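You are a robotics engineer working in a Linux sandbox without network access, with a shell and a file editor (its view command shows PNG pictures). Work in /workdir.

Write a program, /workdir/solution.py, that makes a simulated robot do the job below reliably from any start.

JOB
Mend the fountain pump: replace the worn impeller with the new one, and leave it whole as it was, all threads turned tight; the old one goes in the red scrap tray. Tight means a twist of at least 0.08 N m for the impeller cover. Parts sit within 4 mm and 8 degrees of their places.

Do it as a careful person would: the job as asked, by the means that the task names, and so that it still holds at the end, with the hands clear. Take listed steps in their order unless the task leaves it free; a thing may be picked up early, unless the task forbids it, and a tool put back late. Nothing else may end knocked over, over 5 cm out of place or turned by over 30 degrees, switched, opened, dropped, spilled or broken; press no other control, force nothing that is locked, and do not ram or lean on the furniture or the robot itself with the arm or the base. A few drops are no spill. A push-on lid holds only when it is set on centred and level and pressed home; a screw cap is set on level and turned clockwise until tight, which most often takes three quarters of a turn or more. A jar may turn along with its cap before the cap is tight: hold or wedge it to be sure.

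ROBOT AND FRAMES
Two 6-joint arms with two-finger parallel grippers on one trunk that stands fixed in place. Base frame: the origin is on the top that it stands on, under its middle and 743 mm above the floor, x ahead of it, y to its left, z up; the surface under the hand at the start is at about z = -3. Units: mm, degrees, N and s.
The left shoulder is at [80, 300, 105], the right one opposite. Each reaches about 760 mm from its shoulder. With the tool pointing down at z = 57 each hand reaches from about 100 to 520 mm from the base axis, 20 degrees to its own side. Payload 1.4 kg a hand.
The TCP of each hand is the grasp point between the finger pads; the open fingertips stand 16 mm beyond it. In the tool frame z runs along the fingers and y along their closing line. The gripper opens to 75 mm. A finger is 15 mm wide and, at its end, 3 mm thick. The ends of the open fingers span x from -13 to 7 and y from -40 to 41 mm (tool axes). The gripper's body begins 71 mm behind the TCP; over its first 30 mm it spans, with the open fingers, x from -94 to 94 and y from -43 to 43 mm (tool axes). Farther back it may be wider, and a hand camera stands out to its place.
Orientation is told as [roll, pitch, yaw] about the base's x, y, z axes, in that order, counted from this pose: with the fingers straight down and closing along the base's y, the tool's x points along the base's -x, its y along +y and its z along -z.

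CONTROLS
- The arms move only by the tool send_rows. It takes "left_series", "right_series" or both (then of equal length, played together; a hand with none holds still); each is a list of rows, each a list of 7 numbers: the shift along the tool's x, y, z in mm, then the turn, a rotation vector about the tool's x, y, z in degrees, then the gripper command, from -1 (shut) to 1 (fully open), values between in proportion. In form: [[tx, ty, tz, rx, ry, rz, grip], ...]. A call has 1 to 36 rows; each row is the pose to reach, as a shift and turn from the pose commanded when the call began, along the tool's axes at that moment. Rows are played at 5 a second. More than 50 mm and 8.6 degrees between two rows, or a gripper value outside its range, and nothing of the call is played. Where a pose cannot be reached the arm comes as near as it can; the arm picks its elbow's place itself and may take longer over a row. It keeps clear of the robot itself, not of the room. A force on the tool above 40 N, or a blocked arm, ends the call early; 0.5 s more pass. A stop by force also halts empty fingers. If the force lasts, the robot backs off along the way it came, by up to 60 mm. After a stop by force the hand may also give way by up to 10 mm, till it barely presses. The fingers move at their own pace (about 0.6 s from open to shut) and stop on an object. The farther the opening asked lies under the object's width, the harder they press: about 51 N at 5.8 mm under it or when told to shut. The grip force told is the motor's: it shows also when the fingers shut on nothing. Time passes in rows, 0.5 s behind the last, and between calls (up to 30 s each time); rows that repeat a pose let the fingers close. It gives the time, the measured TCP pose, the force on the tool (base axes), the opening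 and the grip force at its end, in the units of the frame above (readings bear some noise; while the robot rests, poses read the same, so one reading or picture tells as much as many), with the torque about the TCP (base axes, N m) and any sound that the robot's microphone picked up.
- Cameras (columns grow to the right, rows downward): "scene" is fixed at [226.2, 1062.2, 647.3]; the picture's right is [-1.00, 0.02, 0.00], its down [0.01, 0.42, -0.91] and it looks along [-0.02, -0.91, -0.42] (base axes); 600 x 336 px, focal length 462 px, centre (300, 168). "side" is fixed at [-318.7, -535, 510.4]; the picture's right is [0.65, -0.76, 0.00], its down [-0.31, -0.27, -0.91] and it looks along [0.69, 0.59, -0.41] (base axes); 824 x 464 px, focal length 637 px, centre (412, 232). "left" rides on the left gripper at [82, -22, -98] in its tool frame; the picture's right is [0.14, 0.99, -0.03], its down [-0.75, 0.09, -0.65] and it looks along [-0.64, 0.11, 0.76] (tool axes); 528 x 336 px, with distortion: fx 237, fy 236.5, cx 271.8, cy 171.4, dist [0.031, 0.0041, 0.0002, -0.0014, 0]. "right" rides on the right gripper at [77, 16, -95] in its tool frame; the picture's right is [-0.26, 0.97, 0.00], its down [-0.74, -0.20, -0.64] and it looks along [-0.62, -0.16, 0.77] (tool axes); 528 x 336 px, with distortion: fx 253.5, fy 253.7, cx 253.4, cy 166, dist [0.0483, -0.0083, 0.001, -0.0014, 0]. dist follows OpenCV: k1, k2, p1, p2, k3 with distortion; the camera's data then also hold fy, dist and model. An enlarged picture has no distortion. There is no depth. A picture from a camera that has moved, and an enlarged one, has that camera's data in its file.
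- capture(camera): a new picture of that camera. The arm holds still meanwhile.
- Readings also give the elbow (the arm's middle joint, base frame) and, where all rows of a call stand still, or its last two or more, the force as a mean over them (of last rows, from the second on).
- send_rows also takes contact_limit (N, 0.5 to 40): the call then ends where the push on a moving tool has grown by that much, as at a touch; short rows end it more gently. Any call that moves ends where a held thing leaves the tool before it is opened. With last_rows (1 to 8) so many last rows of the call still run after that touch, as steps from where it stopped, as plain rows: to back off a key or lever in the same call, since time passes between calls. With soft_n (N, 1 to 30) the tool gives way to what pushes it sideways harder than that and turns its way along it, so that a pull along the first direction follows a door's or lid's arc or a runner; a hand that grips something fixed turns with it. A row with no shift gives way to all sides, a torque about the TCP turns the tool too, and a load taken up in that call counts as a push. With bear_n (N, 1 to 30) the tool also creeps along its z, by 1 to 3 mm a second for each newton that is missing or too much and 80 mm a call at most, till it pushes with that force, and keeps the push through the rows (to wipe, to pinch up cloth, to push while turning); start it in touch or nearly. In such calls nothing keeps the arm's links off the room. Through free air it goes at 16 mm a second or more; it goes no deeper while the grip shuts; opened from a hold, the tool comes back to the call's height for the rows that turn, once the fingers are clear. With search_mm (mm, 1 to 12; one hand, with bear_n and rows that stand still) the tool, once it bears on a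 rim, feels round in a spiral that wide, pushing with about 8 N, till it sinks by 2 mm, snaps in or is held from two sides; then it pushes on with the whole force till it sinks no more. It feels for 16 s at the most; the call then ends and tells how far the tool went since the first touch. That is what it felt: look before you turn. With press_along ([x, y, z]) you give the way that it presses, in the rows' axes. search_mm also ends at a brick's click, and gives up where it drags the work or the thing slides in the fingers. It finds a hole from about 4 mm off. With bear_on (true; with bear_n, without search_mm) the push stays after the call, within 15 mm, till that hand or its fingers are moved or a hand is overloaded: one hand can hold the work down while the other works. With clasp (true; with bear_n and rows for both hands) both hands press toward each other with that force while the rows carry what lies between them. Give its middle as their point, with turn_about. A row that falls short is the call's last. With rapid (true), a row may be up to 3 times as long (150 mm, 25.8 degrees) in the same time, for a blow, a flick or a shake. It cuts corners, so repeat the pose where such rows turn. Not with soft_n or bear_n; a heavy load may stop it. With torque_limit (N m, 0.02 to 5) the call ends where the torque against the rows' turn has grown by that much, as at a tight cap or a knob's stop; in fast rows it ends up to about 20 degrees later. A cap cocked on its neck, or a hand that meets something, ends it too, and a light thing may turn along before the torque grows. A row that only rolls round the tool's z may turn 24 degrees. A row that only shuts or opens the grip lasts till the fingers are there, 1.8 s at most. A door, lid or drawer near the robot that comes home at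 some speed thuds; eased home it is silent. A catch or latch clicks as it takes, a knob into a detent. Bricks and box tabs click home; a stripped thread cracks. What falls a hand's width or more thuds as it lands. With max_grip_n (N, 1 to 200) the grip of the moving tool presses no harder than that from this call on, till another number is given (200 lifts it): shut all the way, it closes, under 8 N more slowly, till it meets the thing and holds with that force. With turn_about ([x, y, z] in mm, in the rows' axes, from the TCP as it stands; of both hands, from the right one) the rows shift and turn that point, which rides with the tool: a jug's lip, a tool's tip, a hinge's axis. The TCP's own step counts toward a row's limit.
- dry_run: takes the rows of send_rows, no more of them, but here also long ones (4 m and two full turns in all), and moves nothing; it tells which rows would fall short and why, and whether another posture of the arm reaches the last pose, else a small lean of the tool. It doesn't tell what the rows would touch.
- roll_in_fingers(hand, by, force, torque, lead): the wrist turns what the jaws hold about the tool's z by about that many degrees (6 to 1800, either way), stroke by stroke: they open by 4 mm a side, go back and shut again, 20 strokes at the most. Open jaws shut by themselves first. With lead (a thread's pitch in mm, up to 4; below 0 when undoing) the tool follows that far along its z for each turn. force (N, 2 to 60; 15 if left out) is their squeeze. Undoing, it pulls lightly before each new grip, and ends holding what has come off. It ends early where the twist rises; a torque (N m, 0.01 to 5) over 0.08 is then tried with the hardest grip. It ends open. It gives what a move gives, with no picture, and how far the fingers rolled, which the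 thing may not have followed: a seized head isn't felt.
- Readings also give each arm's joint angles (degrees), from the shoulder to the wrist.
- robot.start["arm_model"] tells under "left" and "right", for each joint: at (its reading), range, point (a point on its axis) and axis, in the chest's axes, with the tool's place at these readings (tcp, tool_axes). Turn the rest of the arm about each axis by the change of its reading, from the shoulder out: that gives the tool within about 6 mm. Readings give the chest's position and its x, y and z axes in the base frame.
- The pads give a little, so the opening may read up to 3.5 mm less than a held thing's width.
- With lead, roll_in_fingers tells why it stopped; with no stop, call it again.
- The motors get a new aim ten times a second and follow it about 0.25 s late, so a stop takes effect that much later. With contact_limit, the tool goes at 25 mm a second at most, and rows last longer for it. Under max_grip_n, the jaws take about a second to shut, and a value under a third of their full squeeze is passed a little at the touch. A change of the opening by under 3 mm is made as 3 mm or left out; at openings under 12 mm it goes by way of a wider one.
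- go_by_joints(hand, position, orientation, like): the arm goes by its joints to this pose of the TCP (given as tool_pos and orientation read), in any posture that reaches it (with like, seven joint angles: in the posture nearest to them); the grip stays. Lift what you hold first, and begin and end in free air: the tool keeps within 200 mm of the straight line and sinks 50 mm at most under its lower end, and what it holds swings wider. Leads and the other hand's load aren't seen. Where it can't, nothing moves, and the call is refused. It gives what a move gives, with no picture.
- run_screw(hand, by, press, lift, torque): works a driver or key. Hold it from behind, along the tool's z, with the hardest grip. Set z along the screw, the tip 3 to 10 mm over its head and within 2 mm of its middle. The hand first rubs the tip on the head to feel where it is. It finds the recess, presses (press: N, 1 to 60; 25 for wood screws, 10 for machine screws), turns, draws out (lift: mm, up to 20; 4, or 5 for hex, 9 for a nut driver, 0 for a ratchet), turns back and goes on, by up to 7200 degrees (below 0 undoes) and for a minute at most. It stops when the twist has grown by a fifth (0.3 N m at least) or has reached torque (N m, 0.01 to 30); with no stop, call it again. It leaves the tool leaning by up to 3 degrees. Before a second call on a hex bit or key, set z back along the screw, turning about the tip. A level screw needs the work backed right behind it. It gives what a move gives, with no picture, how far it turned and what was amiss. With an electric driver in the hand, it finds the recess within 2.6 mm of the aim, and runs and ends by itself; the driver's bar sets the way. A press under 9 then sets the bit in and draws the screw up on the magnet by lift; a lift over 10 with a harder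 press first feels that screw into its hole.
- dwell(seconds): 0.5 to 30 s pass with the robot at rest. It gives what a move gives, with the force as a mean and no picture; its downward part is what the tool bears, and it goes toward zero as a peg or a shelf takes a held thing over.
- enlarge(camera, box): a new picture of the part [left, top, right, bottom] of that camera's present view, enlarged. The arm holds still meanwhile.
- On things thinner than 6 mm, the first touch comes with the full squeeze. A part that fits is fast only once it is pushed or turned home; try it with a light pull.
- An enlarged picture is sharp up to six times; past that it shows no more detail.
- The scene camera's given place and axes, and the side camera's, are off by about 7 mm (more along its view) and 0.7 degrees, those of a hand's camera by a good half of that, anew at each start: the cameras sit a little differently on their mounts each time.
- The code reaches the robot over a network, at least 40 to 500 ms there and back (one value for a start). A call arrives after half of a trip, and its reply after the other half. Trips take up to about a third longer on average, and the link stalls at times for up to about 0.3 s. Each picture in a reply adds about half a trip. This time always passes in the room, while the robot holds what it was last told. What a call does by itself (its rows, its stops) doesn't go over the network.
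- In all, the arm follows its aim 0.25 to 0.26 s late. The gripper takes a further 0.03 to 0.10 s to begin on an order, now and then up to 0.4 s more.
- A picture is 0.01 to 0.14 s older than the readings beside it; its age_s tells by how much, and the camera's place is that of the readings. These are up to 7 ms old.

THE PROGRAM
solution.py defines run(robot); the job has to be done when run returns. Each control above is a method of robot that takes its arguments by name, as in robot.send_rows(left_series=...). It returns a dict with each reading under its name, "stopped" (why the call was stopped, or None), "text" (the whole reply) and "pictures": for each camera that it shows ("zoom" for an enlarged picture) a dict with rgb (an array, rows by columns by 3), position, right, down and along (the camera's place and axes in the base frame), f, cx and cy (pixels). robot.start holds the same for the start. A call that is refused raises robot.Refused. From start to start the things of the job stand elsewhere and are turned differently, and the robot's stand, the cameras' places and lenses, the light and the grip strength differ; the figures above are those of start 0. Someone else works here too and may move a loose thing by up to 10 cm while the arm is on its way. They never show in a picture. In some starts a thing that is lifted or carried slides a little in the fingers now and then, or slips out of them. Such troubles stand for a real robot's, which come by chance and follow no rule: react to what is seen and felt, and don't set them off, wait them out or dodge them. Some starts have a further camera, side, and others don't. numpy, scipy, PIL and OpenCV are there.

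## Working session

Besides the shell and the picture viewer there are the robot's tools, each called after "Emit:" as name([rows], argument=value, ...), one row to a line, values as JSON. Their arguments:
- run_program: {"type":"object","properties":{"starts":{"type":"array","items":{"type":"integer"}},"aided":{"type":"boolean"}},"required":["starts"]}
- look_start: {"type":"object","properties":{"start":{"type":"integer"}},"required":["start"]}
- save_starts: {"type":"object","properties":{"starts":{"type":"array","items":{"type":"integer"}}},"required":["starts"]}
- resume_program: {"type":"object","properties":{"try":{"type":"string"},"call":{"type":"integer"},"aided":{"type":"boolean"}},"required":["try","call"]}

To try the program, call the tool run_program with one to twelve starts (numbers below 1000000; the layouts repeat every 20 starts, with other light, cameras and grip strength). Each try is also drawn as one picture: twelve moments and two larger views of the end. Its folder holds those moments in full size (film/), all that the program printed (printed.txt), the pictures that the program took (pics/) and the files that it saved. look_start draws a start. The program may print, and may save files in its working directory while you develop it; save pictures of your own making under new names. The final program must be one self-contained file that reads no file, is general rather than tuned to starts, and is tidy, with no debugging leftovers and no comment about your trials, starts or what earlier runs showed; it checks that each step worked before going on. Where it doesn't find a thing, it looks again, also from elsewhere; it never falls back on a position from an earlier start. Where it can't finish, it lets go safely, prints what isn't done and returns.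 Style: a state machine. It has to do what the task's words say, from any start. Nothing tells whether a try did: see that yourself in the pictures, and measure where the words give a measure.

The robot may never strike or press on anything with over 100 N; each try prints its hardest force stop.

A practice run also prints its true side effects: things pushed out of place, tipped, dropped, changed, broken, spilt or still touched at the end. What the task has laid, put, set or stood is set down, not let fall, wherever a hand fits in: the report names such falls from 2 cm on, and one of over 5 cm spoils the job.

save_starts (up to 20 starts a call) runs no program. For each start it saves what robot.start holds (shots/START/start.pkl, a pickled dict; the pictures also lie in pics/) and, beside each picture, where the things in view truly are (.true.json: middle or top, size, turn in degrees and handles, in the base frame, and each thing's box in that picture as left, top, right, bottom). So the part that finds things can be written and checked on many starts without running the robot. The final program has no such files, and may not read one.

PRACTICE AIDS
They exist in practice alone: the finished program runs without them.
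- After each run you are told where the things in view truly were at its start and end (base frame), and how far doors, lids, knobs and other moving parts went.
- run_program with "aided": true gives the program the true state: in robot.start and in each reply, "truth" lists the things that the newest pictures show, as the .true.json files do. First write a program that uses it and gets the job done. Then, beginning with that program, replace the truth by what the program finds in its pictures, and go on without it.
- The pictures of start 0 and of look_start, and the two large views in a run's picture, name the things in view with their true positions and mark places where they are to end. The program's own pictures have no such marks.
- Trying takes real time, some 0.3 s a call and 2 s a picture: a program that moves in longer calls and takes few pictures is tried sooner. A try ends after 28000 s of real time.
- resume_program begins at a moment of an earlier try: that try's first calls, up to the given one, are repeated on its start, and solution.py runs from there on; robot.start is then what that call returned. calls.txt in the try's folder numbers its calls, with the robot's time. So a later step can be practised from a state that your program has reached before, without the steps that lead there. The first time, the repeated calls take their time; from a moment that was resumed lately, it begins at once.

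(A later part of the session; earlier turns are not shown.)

```bash
cd /workdir && ls src dev && wc -l src/* && cat src/a_head.py src/b_shape.py src/c_parts.py
```

```text
dev:
build.py
c_cage.py
c_finger.py
c_hand.py
c_kin.py
c_parts.py
c_tray.py
calib.py
devlog.py
e1.py
e2.py
e3.py
e4.py
e5.py
e6.py
e7.py
e8.py
e9.py
ed.py
jlib.py
kin.py
layouts.py
lib.py
m.py
mock.py
mocks.sh
plot.py
t1.py
t2.py
t3.py
t4.py
t_scan.py
vis.py
x1.py
xlib.py

src:
a_head.py
b_shape.py
c_parts.py
d_view.py
e_arm.py
f_eye.py
g_bench.py
h_hand.py
i_job.py
   90 src/a_head.py
   64 src/b_shape.py
   92 src/c_parts.py
  247 src/d_view.py
  212 src/e_arm.py
   64 src/f_eye.py
   62 src/g_bench.py
  306 src/h_hand.py
  212 src/i_job.py
 1349 total
"""Replace the worn impeller of the fountain pump.

The pump is a stack on one upright shaft: impeller, bush, screw cover (which
carries the foam ring) and push-on strainer cage.  The arms are soft and lie
off their readings, so each part, and each part in the fingers, is measured in
the hand's own camera by fitting a model of its edges.  Units: mm and degrees.
"""
from dataclasses import dataclass, field, replace
from functools import cached_property
from itertools import product

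import cv2
import numpy as np
from scipy.optimize import least_squares
from scipy.spatial import ConvexHull
from scipy.spatial.transform import Rotation

# ---------------------------------------------------------------- geometry

UP = np.array([0.0, 0.0, 1.0])
FINGERS_DOWN = np.diag([-1.0, 1.0, -1.0])


def norm(v):
    return np.linalg.norm(v, axis=-1)


def unit(v):
    return v / norm(v)[..., None]


def turn(vector):
    """The rotation matrix of a rotation vector."""
    return cv2.Rodrigues(np.radians(np.asarray(vector, float)))[0]


def turn_vector(matrix):
    return Rotation.from_matrix(matrix).as_rotvec(degrees=True)


def angle_between(a, b):
    return np.degrees(np.arctan2(norm(np.cross(a, b)), a @ b))


def swing(a, b):
    """The shortest rotation that takes direction a to direction b."""
    axis = np.cross(a, b)
    return turn(axis / max(norm(axis), 1e-12) * angle_between(a, b))


def heading(v):
    return np.degrees(np.arctan2(v[1], v[0]))


def wrap(angle, period=360):
    return (angle + period / 2) % period - period / 2


@dataclass
class Pose:
    p: np.ndarray
    R: np.ndarray = field(default_factory=lambda: np.eye(3))

    def __post_init__(self):
        self.p = np.asarray(self.p, float)

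    def __matmul__(self, other):
        return Pose(self.at(other.p), self.R @ other.R)

    @property
    def axis(self):
        return self.R[:, 2]

    @property
    def inverse(self):
        return Pose(-self.R.T @ self.p, self.R.T)

    def at(self, points):
        return np.asarray(points, float) @ self.R.T + self.p

    def shifted(self, shift):
        return Pose(self.p + shift, self.R)

    def raised(self, height):
        return self.shifted(height * self.axis)

    def turned(self, rotation, about):
        return Pose(about + rotation @ (self.p - about), rotation @ self.R)


# ------------------------------------------------------------- edge models

class Shape:
    """The edges of a thing, in its own frame with z along its axis.

    rings: (radius, z) circles; drums: (radius, z0, z1) solid cylinders;
    lines: pairs of points; blocks: corners of convex solids that hide edges;
    paint: a colour's name and the drum that has that colour.
    """

    def __init__(self, width, rings=(), drums=(), lines=(), blocks=(), paint=None, period=0):
        self.width, self.rings, self.drums, self.lines = width, rings, drums, list(lines)
        self.paint, self.period = paint, period
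        self.blocks = [np.unique(ConvexHull(b).equations.round(6), axis=0) for b in blocks]

    def hides(self, points, eye, margin=-0.15):
        """Which of the points lie behind a solid, seen from the eye."""
        sight = eye - points + 1e-9
        hidden = np.zeros(len(points), bool)
        flat, run = points[:, :2], sight[:, :2]
        nearest = -(flat * run).sum(1) / (run ** 2).sum(1)
        for radius, z0, z1 in self.drums:
            ends = (np.array([[z0 - margin], [z1 + margin]]) - points[:, 2]) / sight[:, 2]
            enter, leave = np.maximum(ends.min(0), 0), np.minimum(ends.max(0), 1)
            passing = norm(flat + np.clip(nearest, enter, leave)[:, None] * run)
            hidden |= (leave > enter) & (passing < radius + margin)
        for planes in self.blocks:
            rate = sight @ planes[:, :3].T
            crossing = (margin - points @ planes[:, :3].T - planes[:, 3]) / rate
            hidden |= np.where(rate < 0, crossing, 0).max(1) < np.where(rate > 0, crossing, 1).min(1)
        return hidden

    def outline(self, eye, step):
        """Points on the edges that the eye sees, their tangents and edge numbers."""
        points, tangents, lines = [], [], []
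        for radius, z in self.rings:
            a = np.linspace(0, 2 * np.pi, max(8, int(2 * np.pi * radius / step)), endpoint=False)
            points.append(np.c_[radius * np.cos(a), radius * np.sin(a), np.full_like(a, z)])
            tangents.append(np.c_[-np.sin(a), np.cos(a), 0 * a])
        for radius, z0, z1 in self.drums:
            half = np.arccos(min(1, radius / (norm(eye[:2]) + 1e-9)))
            for a in np.arctan2(eye[1], eye[0]) + np.array([half, -half]):
                x, y = radius * np.cos(a), radius * np.sin(a)
                lines.append(((x, y, z0), (x, y, z1)))
        for start, end in np.array(lines + self.lines, float):
            count = max(1, round(norm(end - start) / step))
            points.append(start + (np.arange(count)[:, None] + 0.5) / count * (end - start))
            tangents.append(np.tile(unit(end - start), (count, 1)))
        numbers = np.repeat(np.arange(len(points)), [len(p) for p in points])
        points, tangents = np.vstack(points), np.vstack(tangents)
        seen = ~self.hides(points, eye)
        return points[seen], tangents[seen], numbers[seen]

    def paint_points(self):
        radius, z0, z1 = self.paint[1]
        a = np.arange(16) * np.pi / 8
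        z = np.where(np.arange(16) % 2, 0.8 * z0 + 0.2 * z1, z1)
        return np.c_[0.8 * radius * np.cos(a), 0.8 * radius * np.sin(a), z]


def box_corners(xs, ys, zs):
    return np.array([(x, y, z) for x in xs for y in ys for z in zs], float)


# ------------------------------------------------------------------- parts

DECK = 66           # height of the pump's top over the table
SHAFT_TOP = 27      # height of the shaft's point over the deck
TIP = np.array([1.0, 0.0, 16.0])    # between the fingertips, in the tool's frame


def finger_edges(opening):
    lines, blocks = [], []
    for side in (1, -1):
        a, b, c, d, e, f, g, h = [(x, side * (opening / 2 + y), z) for x, y, z in (
            (6.5, 0, 16), (-4.5, 0, 16), (6.5, 3.2, 15), (6.5, 6.5, -6),
            (-23.3, 0, -6), (6.5, 0, -6), (-23.3, 6.5, -6), (-4.5, 3.2, 15))]
        lines += [(a, b), (b, e), (c, d), (a, c)]
        blocks.append([a, b, c, d, e, f, g, h])
    return Shape(30, lines=lines, blocks=blocks)


def finger_corners(opening):
    return [np.array([(x, side * (opening / 2 + y), z)
                      for z, back, thick in ((16, -4.5, 3), (-6, -24, 7), (-52, -94, 18), (-70, -94, 22))
                      for x in (6.5, back) for y in (0, thick)]) for side in (1, -1)]


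def impeller_shape():
    """Its last 24 edges are those of the six vanes, four to a vane."""
    lines, blocks = [], []
    for angle in range(0, 360, 60):
        vane = Pose(np.zeros(3), turn(UP * angle))
        for y in (0.96, -0.96):
            lines += [vane.at([(5, y, 50), (16.5, y, 50)]), vane.at([(16.5, y, 38), (16.5, y, 50)])]
        blocks.append(vane.at(box_corners((0, 16.5), (-0.96, 0.96), (38, 50))))
    return Shape(33, rings=[(10.56, 0), (16.55, 35.5), (16.55, 38), (1.95, 50)],
                 drums=[(10.56, 0, 31), (16.55, 35.5, 38)], lines=lines, blocks=blocks, period=60)


def level_edges(x0, x1, y, z, corner=8):
    """The straight parts of a level rectangle with round corners."""
    return ([((x0 + corner, side, z), (x1 - corner, side, z)) for side in (y, -y)]
            + [((x, corner - y, z), (x, y - corner, z)) for x in (x0, x1)])


def motor_shape():
    """Its origin is where the shaft leaves the deck; x points to the nozzle."""
    nozzle = [(87, 0, 29.7) + 14.5 * turn(UP * angle)[0] for angle in range(0, 361, 30)]
    posts = [((x, y, -55), (x, y, -7)) for x in (-36.8, 108.8) for y in (-39.7, 39.7)]
    return Shape(110, lines=level_edges(-38.3, 110.3, 41, -2.7) + level_edges(-38.3, 110.3, 41, -59.6)
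                 + posts + list(zip(nozzle, nozzle[1:])),
                 blocks=[box_corners((-36.8, 108.8), (-39.7, 39.7), (-59.6, -2.7))], period=360)


def tray_shape():
    return Shape(110, lines=level_edges(-65, 65, 50, 28) + level_edges(-62.3, 62.3, 47.3, 28)
                 + level_edges(-65, 65, 50, 1), blocks=[box_corners((-65, 65), (-50, 50), (0, 28))],
                 paint=("red", (50, 28, 28)), period=180)


@dataclass(eq=False)
class Part:
    name: str
    shape: Shape
    radius: float
    height: float
    hold: float = 0     # height of the fingertips over its foot
    squeeze: float = 0  # grip force, N
    seat: float = 0     # height of its foot over the deck when it is fitted
    mouth: float = 0    # height over the deck at which its foot first meets the pump
    push: float = 0     # force that takes it home, N


CAGE = Part("strainer cage",
            Shape(58, rings=[(29, z) for z in (0, 11.9, 29.8, 36.9, 63.3, 66.8)],
                  drums=[(29, 0, 66.8)], paint=("green", (29, 0, 66.8))),
            radius=29, height=69, hold=37, squeeze=35, mouth=60, push=30)
COVER = Part("impeller cover",
             Shape(49, rings=[(24.5, 0), (24.5, 32.8), (22.4, 35.8), (22.4, 59.8), (13.7, 59.8)],
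                   drums=[(24.5, 0, 32.8), (22.4, 35.8, 59.8)], paint=("blue", (22.4, 35.8, 59.8))),
             radius=24.5, height=60, hold=9, squeeze=30, mouth=29, push=5)
BUSH = Part("shaft bush",
            Shape(16, rings=[(8, 0), (8, 13), (3.5, 13)], drums=[(8, 0, 13)], paint=("orange", (8, 0, 13))),
            radius=8, height=13, hold=3.5, squeeze=25, seat=16, mouth=SHAFT_TOP, push=8)
WORN = Part("worn impeller", impeller_shape(),
            radius=16.5, height=50, hold=40.5, squeeze=35, seat=-34, mouth=SHAFT_TOP, push=10)
NEW = replace(WORN, name="new impeller", shape=impeller_shape())
WELL = Part("shaft", Shape(41, rings=[(20.56, 0), (20.56, 3), (18.1, 3), (11.4, -1)], drums=[(1.54, 0, 25.5)]),
            radius=20.5, height=SHAFT_TOP)
MOTOR = Part("pump", motor_shape(), radius=110, height=0)
TRAY = Part("scrap tray", tray_shape(), radius=80, height=28)
PATCH = Part("table", Shape(80, rings=[(radius, 0) for radius in range(4, 41, 6)]), radius=40, height=0)
for _p in (CAGE, COVER, BUSH, WORN, NEW, WELL, MOTOR, TRAY): _p.shape.name = _p.name.split()[0 if _p in (WORN, NEW) else -1]  #DEV
```

```bash
cd /workdir && cat src/d_view.py src/e_arm.py
```

```text
# ------------------------------------------------------------------ vision

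# Ranges of log(green / red) and log(green / blue) for each colour.
COLOURS = {
    "green": ((0.24, 3.0), (0.0, 3.0)),
    "blue": ((0.3, 3.0), (-3.0, -0.15)),
    "orange": ((-3.0, -0.5), (0.35, 3.0)),
    "red": ((-3.0, -0.45), (-3.0, 0.6)),
}
DIRECTIONS = 12
TILE = 50
TILES = np.array([(x, y, 0.0) for x in range(75, 540, TILE) for y in range(-500, 501, TILE)])


def facing(gradients, x, y):
    """The share of the change in colour that goes along a direction."""
    xx, xy, yy = gradients
    return (x * x * xx + 2 * x * y * xy + y * y * yy) / (xx + yy)


@dataclass
class Fit:
    pose: Pose
    quality: float      # the share of the model's edges that the picture shows
    shown: np.ndarray   # that share, edge by edge


class View:
    """A picture without distortion, with its camera."""

    def __init__(self, rgb, camera, focal, centre, screens=()):
        self.rgb, self.camera, self.focal, self.centre = rgb, camera, focal, np.asarray(centre)
        self.screens = screens
        self.size = np.array(rgb.shape[1::-1])
        self.smaller = {}

    @classmethod
    def of(cls, picture):
        axes = np.array([picture["right"], picture["down"], picture["along"]]).T
        camera = Pose(picture["position"], Rotation.from_matrix(axes).as_matrix())
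        return cls(picture["rgb"], camera, picture["f"], (picture["cx"] - 0.5, picture["cy"] - 0.5))

    def reduced(self, scale):
        scale = 2 ** (round(3 * np.log2(scale)) / 3)
        if scale < 1 and scale not in self.smaller:
            rgb = cv2.resize(self.rgb, None, fx=scale, fy=scale, interpolation=cv2.INTER_AREA)
            centre = (self.centre + 0.5) * scale - 0.5
            self.smaller[scale] = View(rgb, self.camera, self.focal * scale, centre, self.screens)
        return self.smaller.get(scale, self)

    def blind(self, points):
        """Which of the points lie behind one of the screens, each a shape with its pose."""
        hidden = np.zeros(len(points), bool)
        for shape, pose in self.screens:
            hidden |= shape.hides(pose.inverse.at(points), pose.inverse.at(self.camera.p), margin=1.0)
        return hidden

    def project(self, points):
        local = (points - self.camera.p) @ self.camera.R
        return self.centre + self.focal * local[..., :2] / np.maximum(local[..., 2:], 1)

    def rays(self, pixels):
        flat = (np.asarray(pixels) - self.centre) / self.focal
        return unit(np.concatenate([flat, np.ones_like(flat[..., :1])], -1) @ self.camera.R.T)

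    def scale_at(self, point):
        """Pixels per millimetre."""
        return self.focal / max((point - self.camera.p) @ self.camera.axis, 1)

    def contains(self, pixels, margin=2):
        return ((pixels > margin) & (pixels < self.size - 1 - margin)).all(-1)

    @cached_property
    def smooth(self):
        return cv2.GaussianBlur(self.rgb.astype(np.float32), (0, 0), 0.9)

    @cached_property
    def colour_maps(self):
        log = np.log(self.smooth + 6)
        ratios = log[..., 1] - log[..., 0], log[..., 1] - log[..., 2]
        return {name: np.prod([np.clip(np.minimum(r - low, high - r) / 0.15 + 0.5, 0, 1)
                               for r, (low, high) in zip(ratios, ranges)], axis=0)
                for name, ranges in COLOURS.items()}

    @cached_property
    def gradients(self):
        """The products xx, xy and yy of the relative change in colour at each pixel."""
        level = 8 * (self.smooth.mean(2, keepdims=True) + 25)
        gx, gy = cv2.Sobel(self.smooth, -1, 1, 0) / level, cv2.Sobel(self.smooth, -1, 0, 1) / level
        return np.array([(gx * gx).sum(2) + 1e-9, (gx * gy).sum(2), (gy * gy).sum(2) + 1e-9])

    @cached_property
    def edge_maps(self):
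        """For each direction, how clearly an edge runs across it at each pixel, less the clutter around."""
        power = self.gradients[0] + self.gradients[2]
        crest = power / cv2.dilate(power, np.ones((3, 3)))
        strength = np.sqrt(crest) * power / (power + 0.03 ** 2)
        maps = np.array([strength * facing(self.gradients, float(np.cos(a)), float(np.sin(a))) ** 4
                         for a in np.arange(DIRECTIONS) * np.pi / DIRECTIONS])
        return maps - cv2.GaussianBlur(maps.mean(0), (0, 0), 12)

    def edges(self, shape, pose, step):
        """The model's visible edge points, their pixels, normals there and edge numbers."""
        points, tangents, numbers = shape.outline(pose.inverse.at(self.camera.p), step)
        points = pose.at(points)
        pixels = self.project(points)
        along = unit(self.project(points + 0.1 * tangents @ pose.R.T) - pixels + 1e-9)
        return points, pixels, np.c_[along[:, 1], -along[:, 0]], numbers

    def mean_at(self, maps, layers, places, offsets):
        pixels = self.project(places[:, None] + offsets)
        u, v = np.clip(np.rint(pixels), 0, self.size - 1).astype(int).transpose(2, 0, 1)
        return np.where(self.contains(pixels, 0), maps[layers, v, u], 0.05).mean(1)

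    def painted(self, shape, R, places):
        """How well the picture's colour suits the shape at each of the places (0 to 1)."""
        if not shape.paint:
            return np.ones(len(places))
        colour = self.colour_maps[shape.paint[0]][None]
        return np.minimum(self.mean_at(colour, 0, places, shape.paint_points() @ R.T) / 0.6, 1)

    def match(self, shape, R, places):
        """How well the shape, turned by R, suits the picture at each of some close places."""
        middle = places.mean(0)
        points, _, normals, _ = self.edges(shape, Pose(middle, R), shape.width / 11)
        seen = ~self.blind(points)
        if seen.mean() < 0.3:
            return np.zeros(len(places))
        layers = np.rint(np.arctan2(normals[:, 1], normals[:, 0]) * DIRECTIONS / np.pi).astype(int)
        score = self.mean_at(self.edge_maps, layers[seen] % DIRECTIONS, places, points[seen] - middle)
        return score * self.painted(shape, R, places)

    def nearest_edges(self, pixels, normals, reach):
        """The way along each normal to the likeliest edge, and that edge's weight."""
        ways = np.arange(-reach - 1, reach + 1.01, 0.5)
        spots = pixels[:, None] + ways[:, None] * normals[:, None]
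        beside = 1.5 * np.c_[-normals[:, 1], normals[:, 0]][:, None]
        profile = sum(cv2.remap(self.smooth, (spots + k * beside).astype(np.float32), None,
                                cv2.INTER_LINEAR, borderMode=cv2.BORDER_REPLICATE) for k in (-1, 0, 1)) / 3
        slope = norm(profile[:, 2:] - profile[:, :-2])
        before, here, after = slope[:, :-2], slope[:, 1:-1], slope[:, 2:]
        ways, contrast = ways[2:-2], here / (profile[:, 2:-2].mean(2) + 25)
        peaks = (here >= after) & (here > before)
        merit = peaks * np.minimum(contrast, 0.12) * np.exp(-0.5 * (ways / (0.6 * reach)) ** 2)
        best = np.arange(len(pixels)), merit.argmax(1)
        bend = np.minimum((before - 2 * here + after)[best], -1e-6)
        offsets = ways[best[1]] + 0.25 * (before - after)[best] / bend
        return peaks[best] * offsets, peaks[best] * np.clip((contrast[best] - 0.012) / 0.035, 0, 1)

    def refine(self, shape, pose, prior, spread):
        """Draw the model onto the picture's edges; spread says how far to trust the prior."""
        stiffness = np.diag(np.array(spread, float) ** -2)
        scale = self.scale_at(pose.p)
        widest = max(2.5, shape.width * scale / 25)
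        for reach in np.geomspace(widest, 2, 6):
            points, pixels, normals, numbers = self.edges(shape, pose, max(3 / scale, shape.width / 60))
            seen = self.contains(pixels) & ~self.blind(points)
            if seen.mean() < 0.3:
                return Fit(pose, 0.0, np.zeros(numbers.max() + 1))
            points, pixels, normals = points[seen], pixels[seen], normals[seen]
            offsets, clear = self.nearest_edges(pixels, normals, reach)
            local = (points - self.camera.p) @ self.camera.R
            pull = np.c_[normals, -(normals * local[:, :2]).sum(1) / local[:, 2]]
            pull = self.focal / local[:, 2:] * pull @ self.camera.R.T
            slopes = np.c_[pull, np.radians(np.cross(points - pose.p, pull))]
            strayed = np.r_[pose.p - prior.p, turn_vector(swing(prior.axis, pose.axis))]
            step = np.zeros(6)
            for tolerance in reach * np.array([0.6, 0.45, 0.35, 0.3]):
                weights = clear / (1 + ((offsets - slopes @ step) / tolerance) ** 2) ** 2 / reach ** 2
                step = np.linalg.solve(slopes.T @ (slopes * weights[:, None]) + stiffness,
                                       slopes.T @ (weights * offsets) - stiffness @ strayed)
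            pose = Pose(pose.p + step[:3], turn(step[3:]) @ pose.R)
        u, v = np.clip(np.rint(pixels + offsets[:, None] * normals), 0, self.size - 1).astype(int).T
        agree = clear * np.exp(-0.5 * ((offsets - slopes @ step) / 0.8) ** 2)
        agree *= facing(self.gradients[:, v, u], *normals.T) ** 3
        counts = np.bincount(numbers[seen], minlength=numbers.max() + 1)
        shown = np.bincount(numbers[seen], agree, len(counts)) / np.maximum(counts, 1)
        colour = min(1, 2 * self.painted(shape, pose.R, pose.p[None])[0])
        return Fit(pose, agree.mean() * min(1, seen.mean() / 0.6) * colour, shown)

    def locate(self, shape, guess, reach, tilt=0.5, rise=2.0):
        """Fit the shape within reach of a guess whose axis is good to tilt and its height to rise."""
        coarse = self.reduced(40 / (shape.width * self.scale_at(guess.p)))
        across = 1.3 / coarse.scale_at(guess.p)
        along = min(0.04 * norm(guess.p - self.camera.p), 2 * rise)
        flat = np.arange(-(reach // across), reach // across + 1) * across
        sight = unit(guess.p - self.camera.p)
        places = guess.p + np.stack(np.meshgrid(flat, flat, 0), -1).reshape(-1, 3)
        depths = np.arange(-(2.5 * rise // along), 2.5 * rise // along + 1) * along
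        leans = [np.zeros(3)] + [lean * turn(UP * a)[0] for lean in np.arange(3.5, 2 * tilt, 3.5)
                                 for a in np.arange(0, 360, 210 / lean)]
        trials = []
        for lean, spin, depth in product(leans, np.arange(0, shape.period or 1, 10), depths):
            R = guess.R @ turn(lean) @ turn(UP * wrap(spin, shape.period or 1))
            scores = coarse.match(shape, R, places + depth * sight)
            trials.append((scores.max(), Pose(places[scores.argmax()] + depth * sight, R)))
        trials.sort(key=lambda trial: -trial[0])
        spread = (2 * reach, 2 * reach, rise, tilt, tilt, 10)
        fit = max((self.refine(shape, pose, guess, spread) for _, pose in trials[:5]),
                  key=lambda fit: fit.quality)
        dev_fit(self, shape, guess, fit, (reach, tilt, rise))  #DEV
        return fit

    @cached_property
    def bare_map(self):
        """Where the picture shows plain table (0 or 1)."""
        log = cv2.GaussianBlur(np.log(self.smooth + 6), (0, 0), 1.2)
        plain = cv2.morphologyEx(log, cv2.MORPH_GRADIENT, np.ones((3, 3))).max(2) < 0.07
        pixels = self.project(TILES[~self.blind(TILES)])
        u, v = np.rint(pixels[self.contains(pixels)]).astype(int).T
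        if plain[v, u].sum() < 3:
            return np.zeros(plain.shape)
        unlike = log - np.median(log[v, u][plain[v, u]], axis=0)
        return 1.0 * (plain & (abs(unlike.mean(2)) < 0.35) & (np.ptp(unlike, axis=2) < 0.16))

    def isolated(self, shape, R, places):
        """How much the shape would stand out from bare table at each of the places (0 to 1)."""
        middle = places.mean(0)
        points, pixels, _, _ = self.edges(shape, Pose(middle, R), shape.width / 6)
        centre = points.mean(0)
        rim = points[ConvexHull(pixels).vertices] - centre
        around = self.mean_at(self.bare_map[None], 0, places, centre - middle + rim + 14 * unit(rim))
        within = self.mean_at(self.bare_map[None], 0, places, centre - middle + 0.8 * rim)
        return around * np.minimum((1 - within) / 0.6, 1)

    def scan(self, shape, R, height):
        """Likely poses, the best first, of a shape turned by R and about the upright, at some height."""
        trials, tiles = [], TILES + height * UP
        for tile in tiles[self.contains(self.project(tiles), -15)]:
            if not 9 < shape.width * self.scale_at(tile) < 500:
                continue
            coarse = self.reduced(28 / (shape.width * self.scale_at(tile)))
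            flat = np.arange(-TILE / 2, TILE / 2, 1.3 / coarse.scale_at(tile))
            places = tile + np.stack(np.meshgrid(flat, flat, 0), -1).reshape(-1, 3)
            likely = coarse.painted(shape, R, places) if shape.paint else self.isolated(shape, R, places)
            kept = (likely > 0.4) & ~self.blind(places)
            if kept.any():
                turns = [turn(UP * spin) @ R for spin in np.arange(0, shape.period or 1, 15)]
                scores = likely[kept] * [coarse.match(shape, turned, places[kept]) for turned in turns]
                spin, place = np.unravel_index(scores.argmax(), scores.shape)
                trials.append((scores.max(), Pose(places[kept][place], turns[spin])))
        trials.sort(key=lambda trial: -trial[0])
        DEV.scores = {id(pose): score for score, pose in trials}  #DEV
        return [pose for n, (score, pose) in enumerate(trials[:8]) if score > 0.07
                and all(norm(pose.p - other.p) > shape.width / 2 for _, other in trials[:n])]


# -------------------------------------------------------------------- arms

class Setback(Exception):
    """A step did not work."""


class Link:
    """The robot's controls and its newest readings."""

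    def __init__(self, robot):
        self.robot, self.readings = robot, dict(robot.start)

    def call(self, control, **arguments):
        try:
            reply = getattr(self.robot, control)(**arguments)
        except self.robot.Refused as refusal:
            raise Setback(f"{control} was refused: {refusal}") from refusal
        self.readings.update(reply)
        dev_reply(control, arguments, reply)  #DEV
        return reply


class Chain:
    """The kinematics of an arm's six moving joints."""

    JOINTS = [0, 1, 3, 4, 5, 6]

    def __init__(self, model, chest):
        self.home, self.limits, pivots, axes = (
            np.array(model[key], float)[self.JOINTS] for key in ("at", "range", "point", "axis"))
        self.pivots, self.axes = pivots + chest, unit(axes)
        tool_axes = Rotation.from_matrix(np.transpose(model["tool_axes"])).as_matrix()
        self.tool = Pose(np.add(model["tcp"], chest), tool_axes)

    def links(self, q):
        link, links = Pose(np.zeros(3)), []
        for pivot, axis, angle in zip(self.pivots, self.axes, q - self.home):
            rotation = turn(axis * angle)
            link = link @ Pose(pivot - rotation @ pivot, rotation)
            links.append(link)
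        return links

    def forward(self, q):
        return self.links(q)[-1] @ self.tool

    def slopes(self, q, point=(0, 0, 0)):
        """The tool's pose, and the shift and turn of a point on it for a degree of each joint."""
        links = self.links(q)
        pose = links[-1] @ self.tool
        axes = np.array([link.R @ axis for link, axis in zip(links, self.axes)])
        pivots = np.array([link.at(pivot) for link, pivot in zip(links, self.pivots)])
        return pose, np.c_[np.radians(np.cross(axes, pose.at(point) - pivots)), axes].T

    def solve(self, goal, near=None, margin=0.0):
        """Joint angles for a pose, or None if it is out of reach."""
        q = np.array(self.home if near is None else near)
        if near is None:
            bearing = heading(goal.p - self.pivots[0])
            q[0] = bearing * self.axes[0, 2]
            q[5] = wrap(heading(goal.R[:, 1]) - 90 - bearing) * self.axes[5, 2]
        for _ in range(30):
            pose, slopes = self.slopes(q)
            error = np.r_[goal.p - pose.p, turn_vector(goal.R @ pose.R.T)]
            if abs(error).max() < 1e-3:
                inside = (q > self.limits[:, 0] + margin) & (q < self.limits[:, 1] - margin)
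                return q if inside.all() else None
            step = np.linalg.solve(slopes.T @ slopes + 1e-4 * np.eye(6), slopes.T @ error)
            q += step * min(1, 20 / abs(step).max())
        return None


class Arm:
    """Moves one arm in the work frame, which is upright and has z = 0 on the table."""

    FRICTION = np.array([0.3, 0.9, 0.75, 0.68, 0.65, 0.52])     # lag of each moving joint
    STIFFNESS = np.array([1.4, 1.4, 1.4, 0.175, 0.175, 0.175])  # N m for a degree of lag
    WIDEST = 75

    def __init__(self, link, side):
        self.link, self.side = link, side
        self.chain = Chain(link.readings["arm_model"][side], np.array(link.readings["chest position"]))
        self.offsets = np.zeros(6)  # true joint angles less their readings
        self.shift = np.zeros(3)    # from the base frame to the work frame
        self.aim = self.read_joints()
        self.grip = 1.0

    def reading(self, name):
        return self.link.readings[f"{self.side}_{name}"]

    def read_pose(self):
        tilt = Rotation.from_euler("xyz", self.reading("orientation"), degrees=True)
        return Pose(self.reading("tool_pos"), tilt.as_matrix() @ FINGERS_DOWN)

    def read_joints(self):
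        angles = np.array(self.reading("joint angles"), float)[Chain.JOINTS]
        finer = self.chain.solve(self.read_pose(), angles, margin=-20)
        return angles if finer is None else finer

    @property
    def joints(self):
        return self.read_joints() + self.offsets

    @property
    def pose(self):
        return self.forward(self.joints)

    @property
    def opening(self):
        return self.reading("grip_width")

    @property
    def foot(self):
        return (self.chain.pivots[0] + self.shift) * [1, 1, 0]

    def forward(self, q):
        return self.chain.forward(q).shifted(self.shift)

    def solve(self, pose, near=None, margin=3.0):
        q = self.chain.solve(pose.shifted(-self.shift), near, margin=-20)
        if q is None or q[2] < 25:
            return None
        low, high = self.chain.limits.T + self.offsets
        return q if ((q > low + margin) & (q < high - margin)).all() else None

    def stance(self, point, lean, yaw=0):
        """The hand with its fingertips at a point, pointing outward by lean, then turned by yaw."""
        R = turn(UP * (heading(point - self.foot) + yaw)) @ turn([0, -lean, 0]) @ FINGERS_DOWN
        return Pose(point - R @ TIP, R)

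    def send(self, aims, **options):
        """Play motor aims as rows. Returns the text of the replies."""
        poses = [self.chain.forward(self.aim)]
        for last, aim in zip([self.aim, *aims], aims):
            stride = poses[-1].inverse @ self.chain.forward(aim)
            count = 1 + int(max(norm(stride.p) / 42, norm(turn_vector(stride.R)) / 7.8))
            poses += [self.chain.forward(q) for q in np.linspace(last, aim, count + 1)[1:]]
        text = ""
        for first in range(0, len(poses) - 1, 36):
            steps = [poses[first].inverse @ pose for pose in poses[first + 1:first + 37]]
            rows = [np.r_[step.p, turn_vector(step.R), self.grip].tolist() for step in steps]
            reply = self.link.call("send_rows", **{f"{self.side}_series": rows}, **options)
            if reply["stopped"]:
                self.aim = self.read_joints()
                raise Setback(f"the {self.side} arm was stopped: {reply['stopped']}")
            text += reply["text"]
        self.aim = np.array(aims[-1])
        return text

    def follow(self, path, force=(0, 0, 0), free=True):
        """Go along a path of joint angles, leading each joint by its friction, and ease off there.

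        force is borne on the work on the way. Moves through free air also show
        how far the motors' aim has strayed from the one reckoned here.
        """
        start = last = self.joints
        lead, aims = np.zeros(6), []
        for q in path:
            moving = abs(q - last) > 0.04
            lead = np.where(moving, np.sign(q - last) * self.FRICTION, lead)
            last = np.where(moving, q, last)
            torques = np.degrees(np.asarray(force) @ self.chain.slopes(q, TIP)[1][:3]) / 1000
            aims.append(q - self.offsets + lead + torques / self.STIFFNESS)
        if not free:
            return self.send(aims + aims[-1:])
        text = self.send(aims + 2 * aims[-1:] + [aims[-1] - lead])
        missed = self.joints - path[-1]
        self.aim += np.where(abs(path[-1] - start) > 0.04, np.clip(0.3 * missed, -0.3, 0.3), 0)
        dev_log("    missed", missed, level=2)  #DEV
        return text

    def ease(self):
        """Stop pushing: aim where the arm is."""
        self.send([self.read_joints()])

    def path(self, poses):
        path = [self.joints]
        for pose in poses:
            path.append(self.solve(pose, path[-1], margin=0.5))
            if path[-1] is None:
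                raise Setback(f"the {self.side} hand cannot reach {pose.p.round()}")
        return path[1:]

    def line(self, goal, step=12.0, **options):
        start = self.pose
        twist = turn_vector(goal.R @ start.R.T)
        count = 1 + int(max(norm(goal.p - start.p) / step, norm(twist) / 5))
        poses = [Pose(start.p + t * (goal.p - start.p), turn(t * twist) @ start.R)
                 for t in np.linspace(0, 1, count + 1)[1:]]
        return self.follow(self.path(poses), **options)

    def settle(self, point, target, across=0.7, height=1.2):
        """Bring a point of the hand onto a close target, by the shoulder and the smooth wrist."""
        for _ in range(8):
            q, used = self.joints, [1, 3, 4]
            slopes = self.chain.slopes(q, point)[1][:3, used]
            step = np.linalg.solve(slopes, target - self.forward(q).at(point))
            needed = abs(step) * norm(slopes.T) > (height, across, across)
            dev_log("   settle", target - self.forward(q).at(point), level=2)  #DEV
            if not needed.any():
                break
            q[used] += np.clip(step * needed, -4, 4)
            self.follow([q])

    def open(self, opening=WIDEST):
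        self.grip = min(1.0, 2 * opening / self.WIDEST - 1)
        self.send([self.read_joints()] * 2)

    def shut(self, force):
        self.grip = -1.0
        self.send([self.aim] * 2, max_grip_n=force)
```

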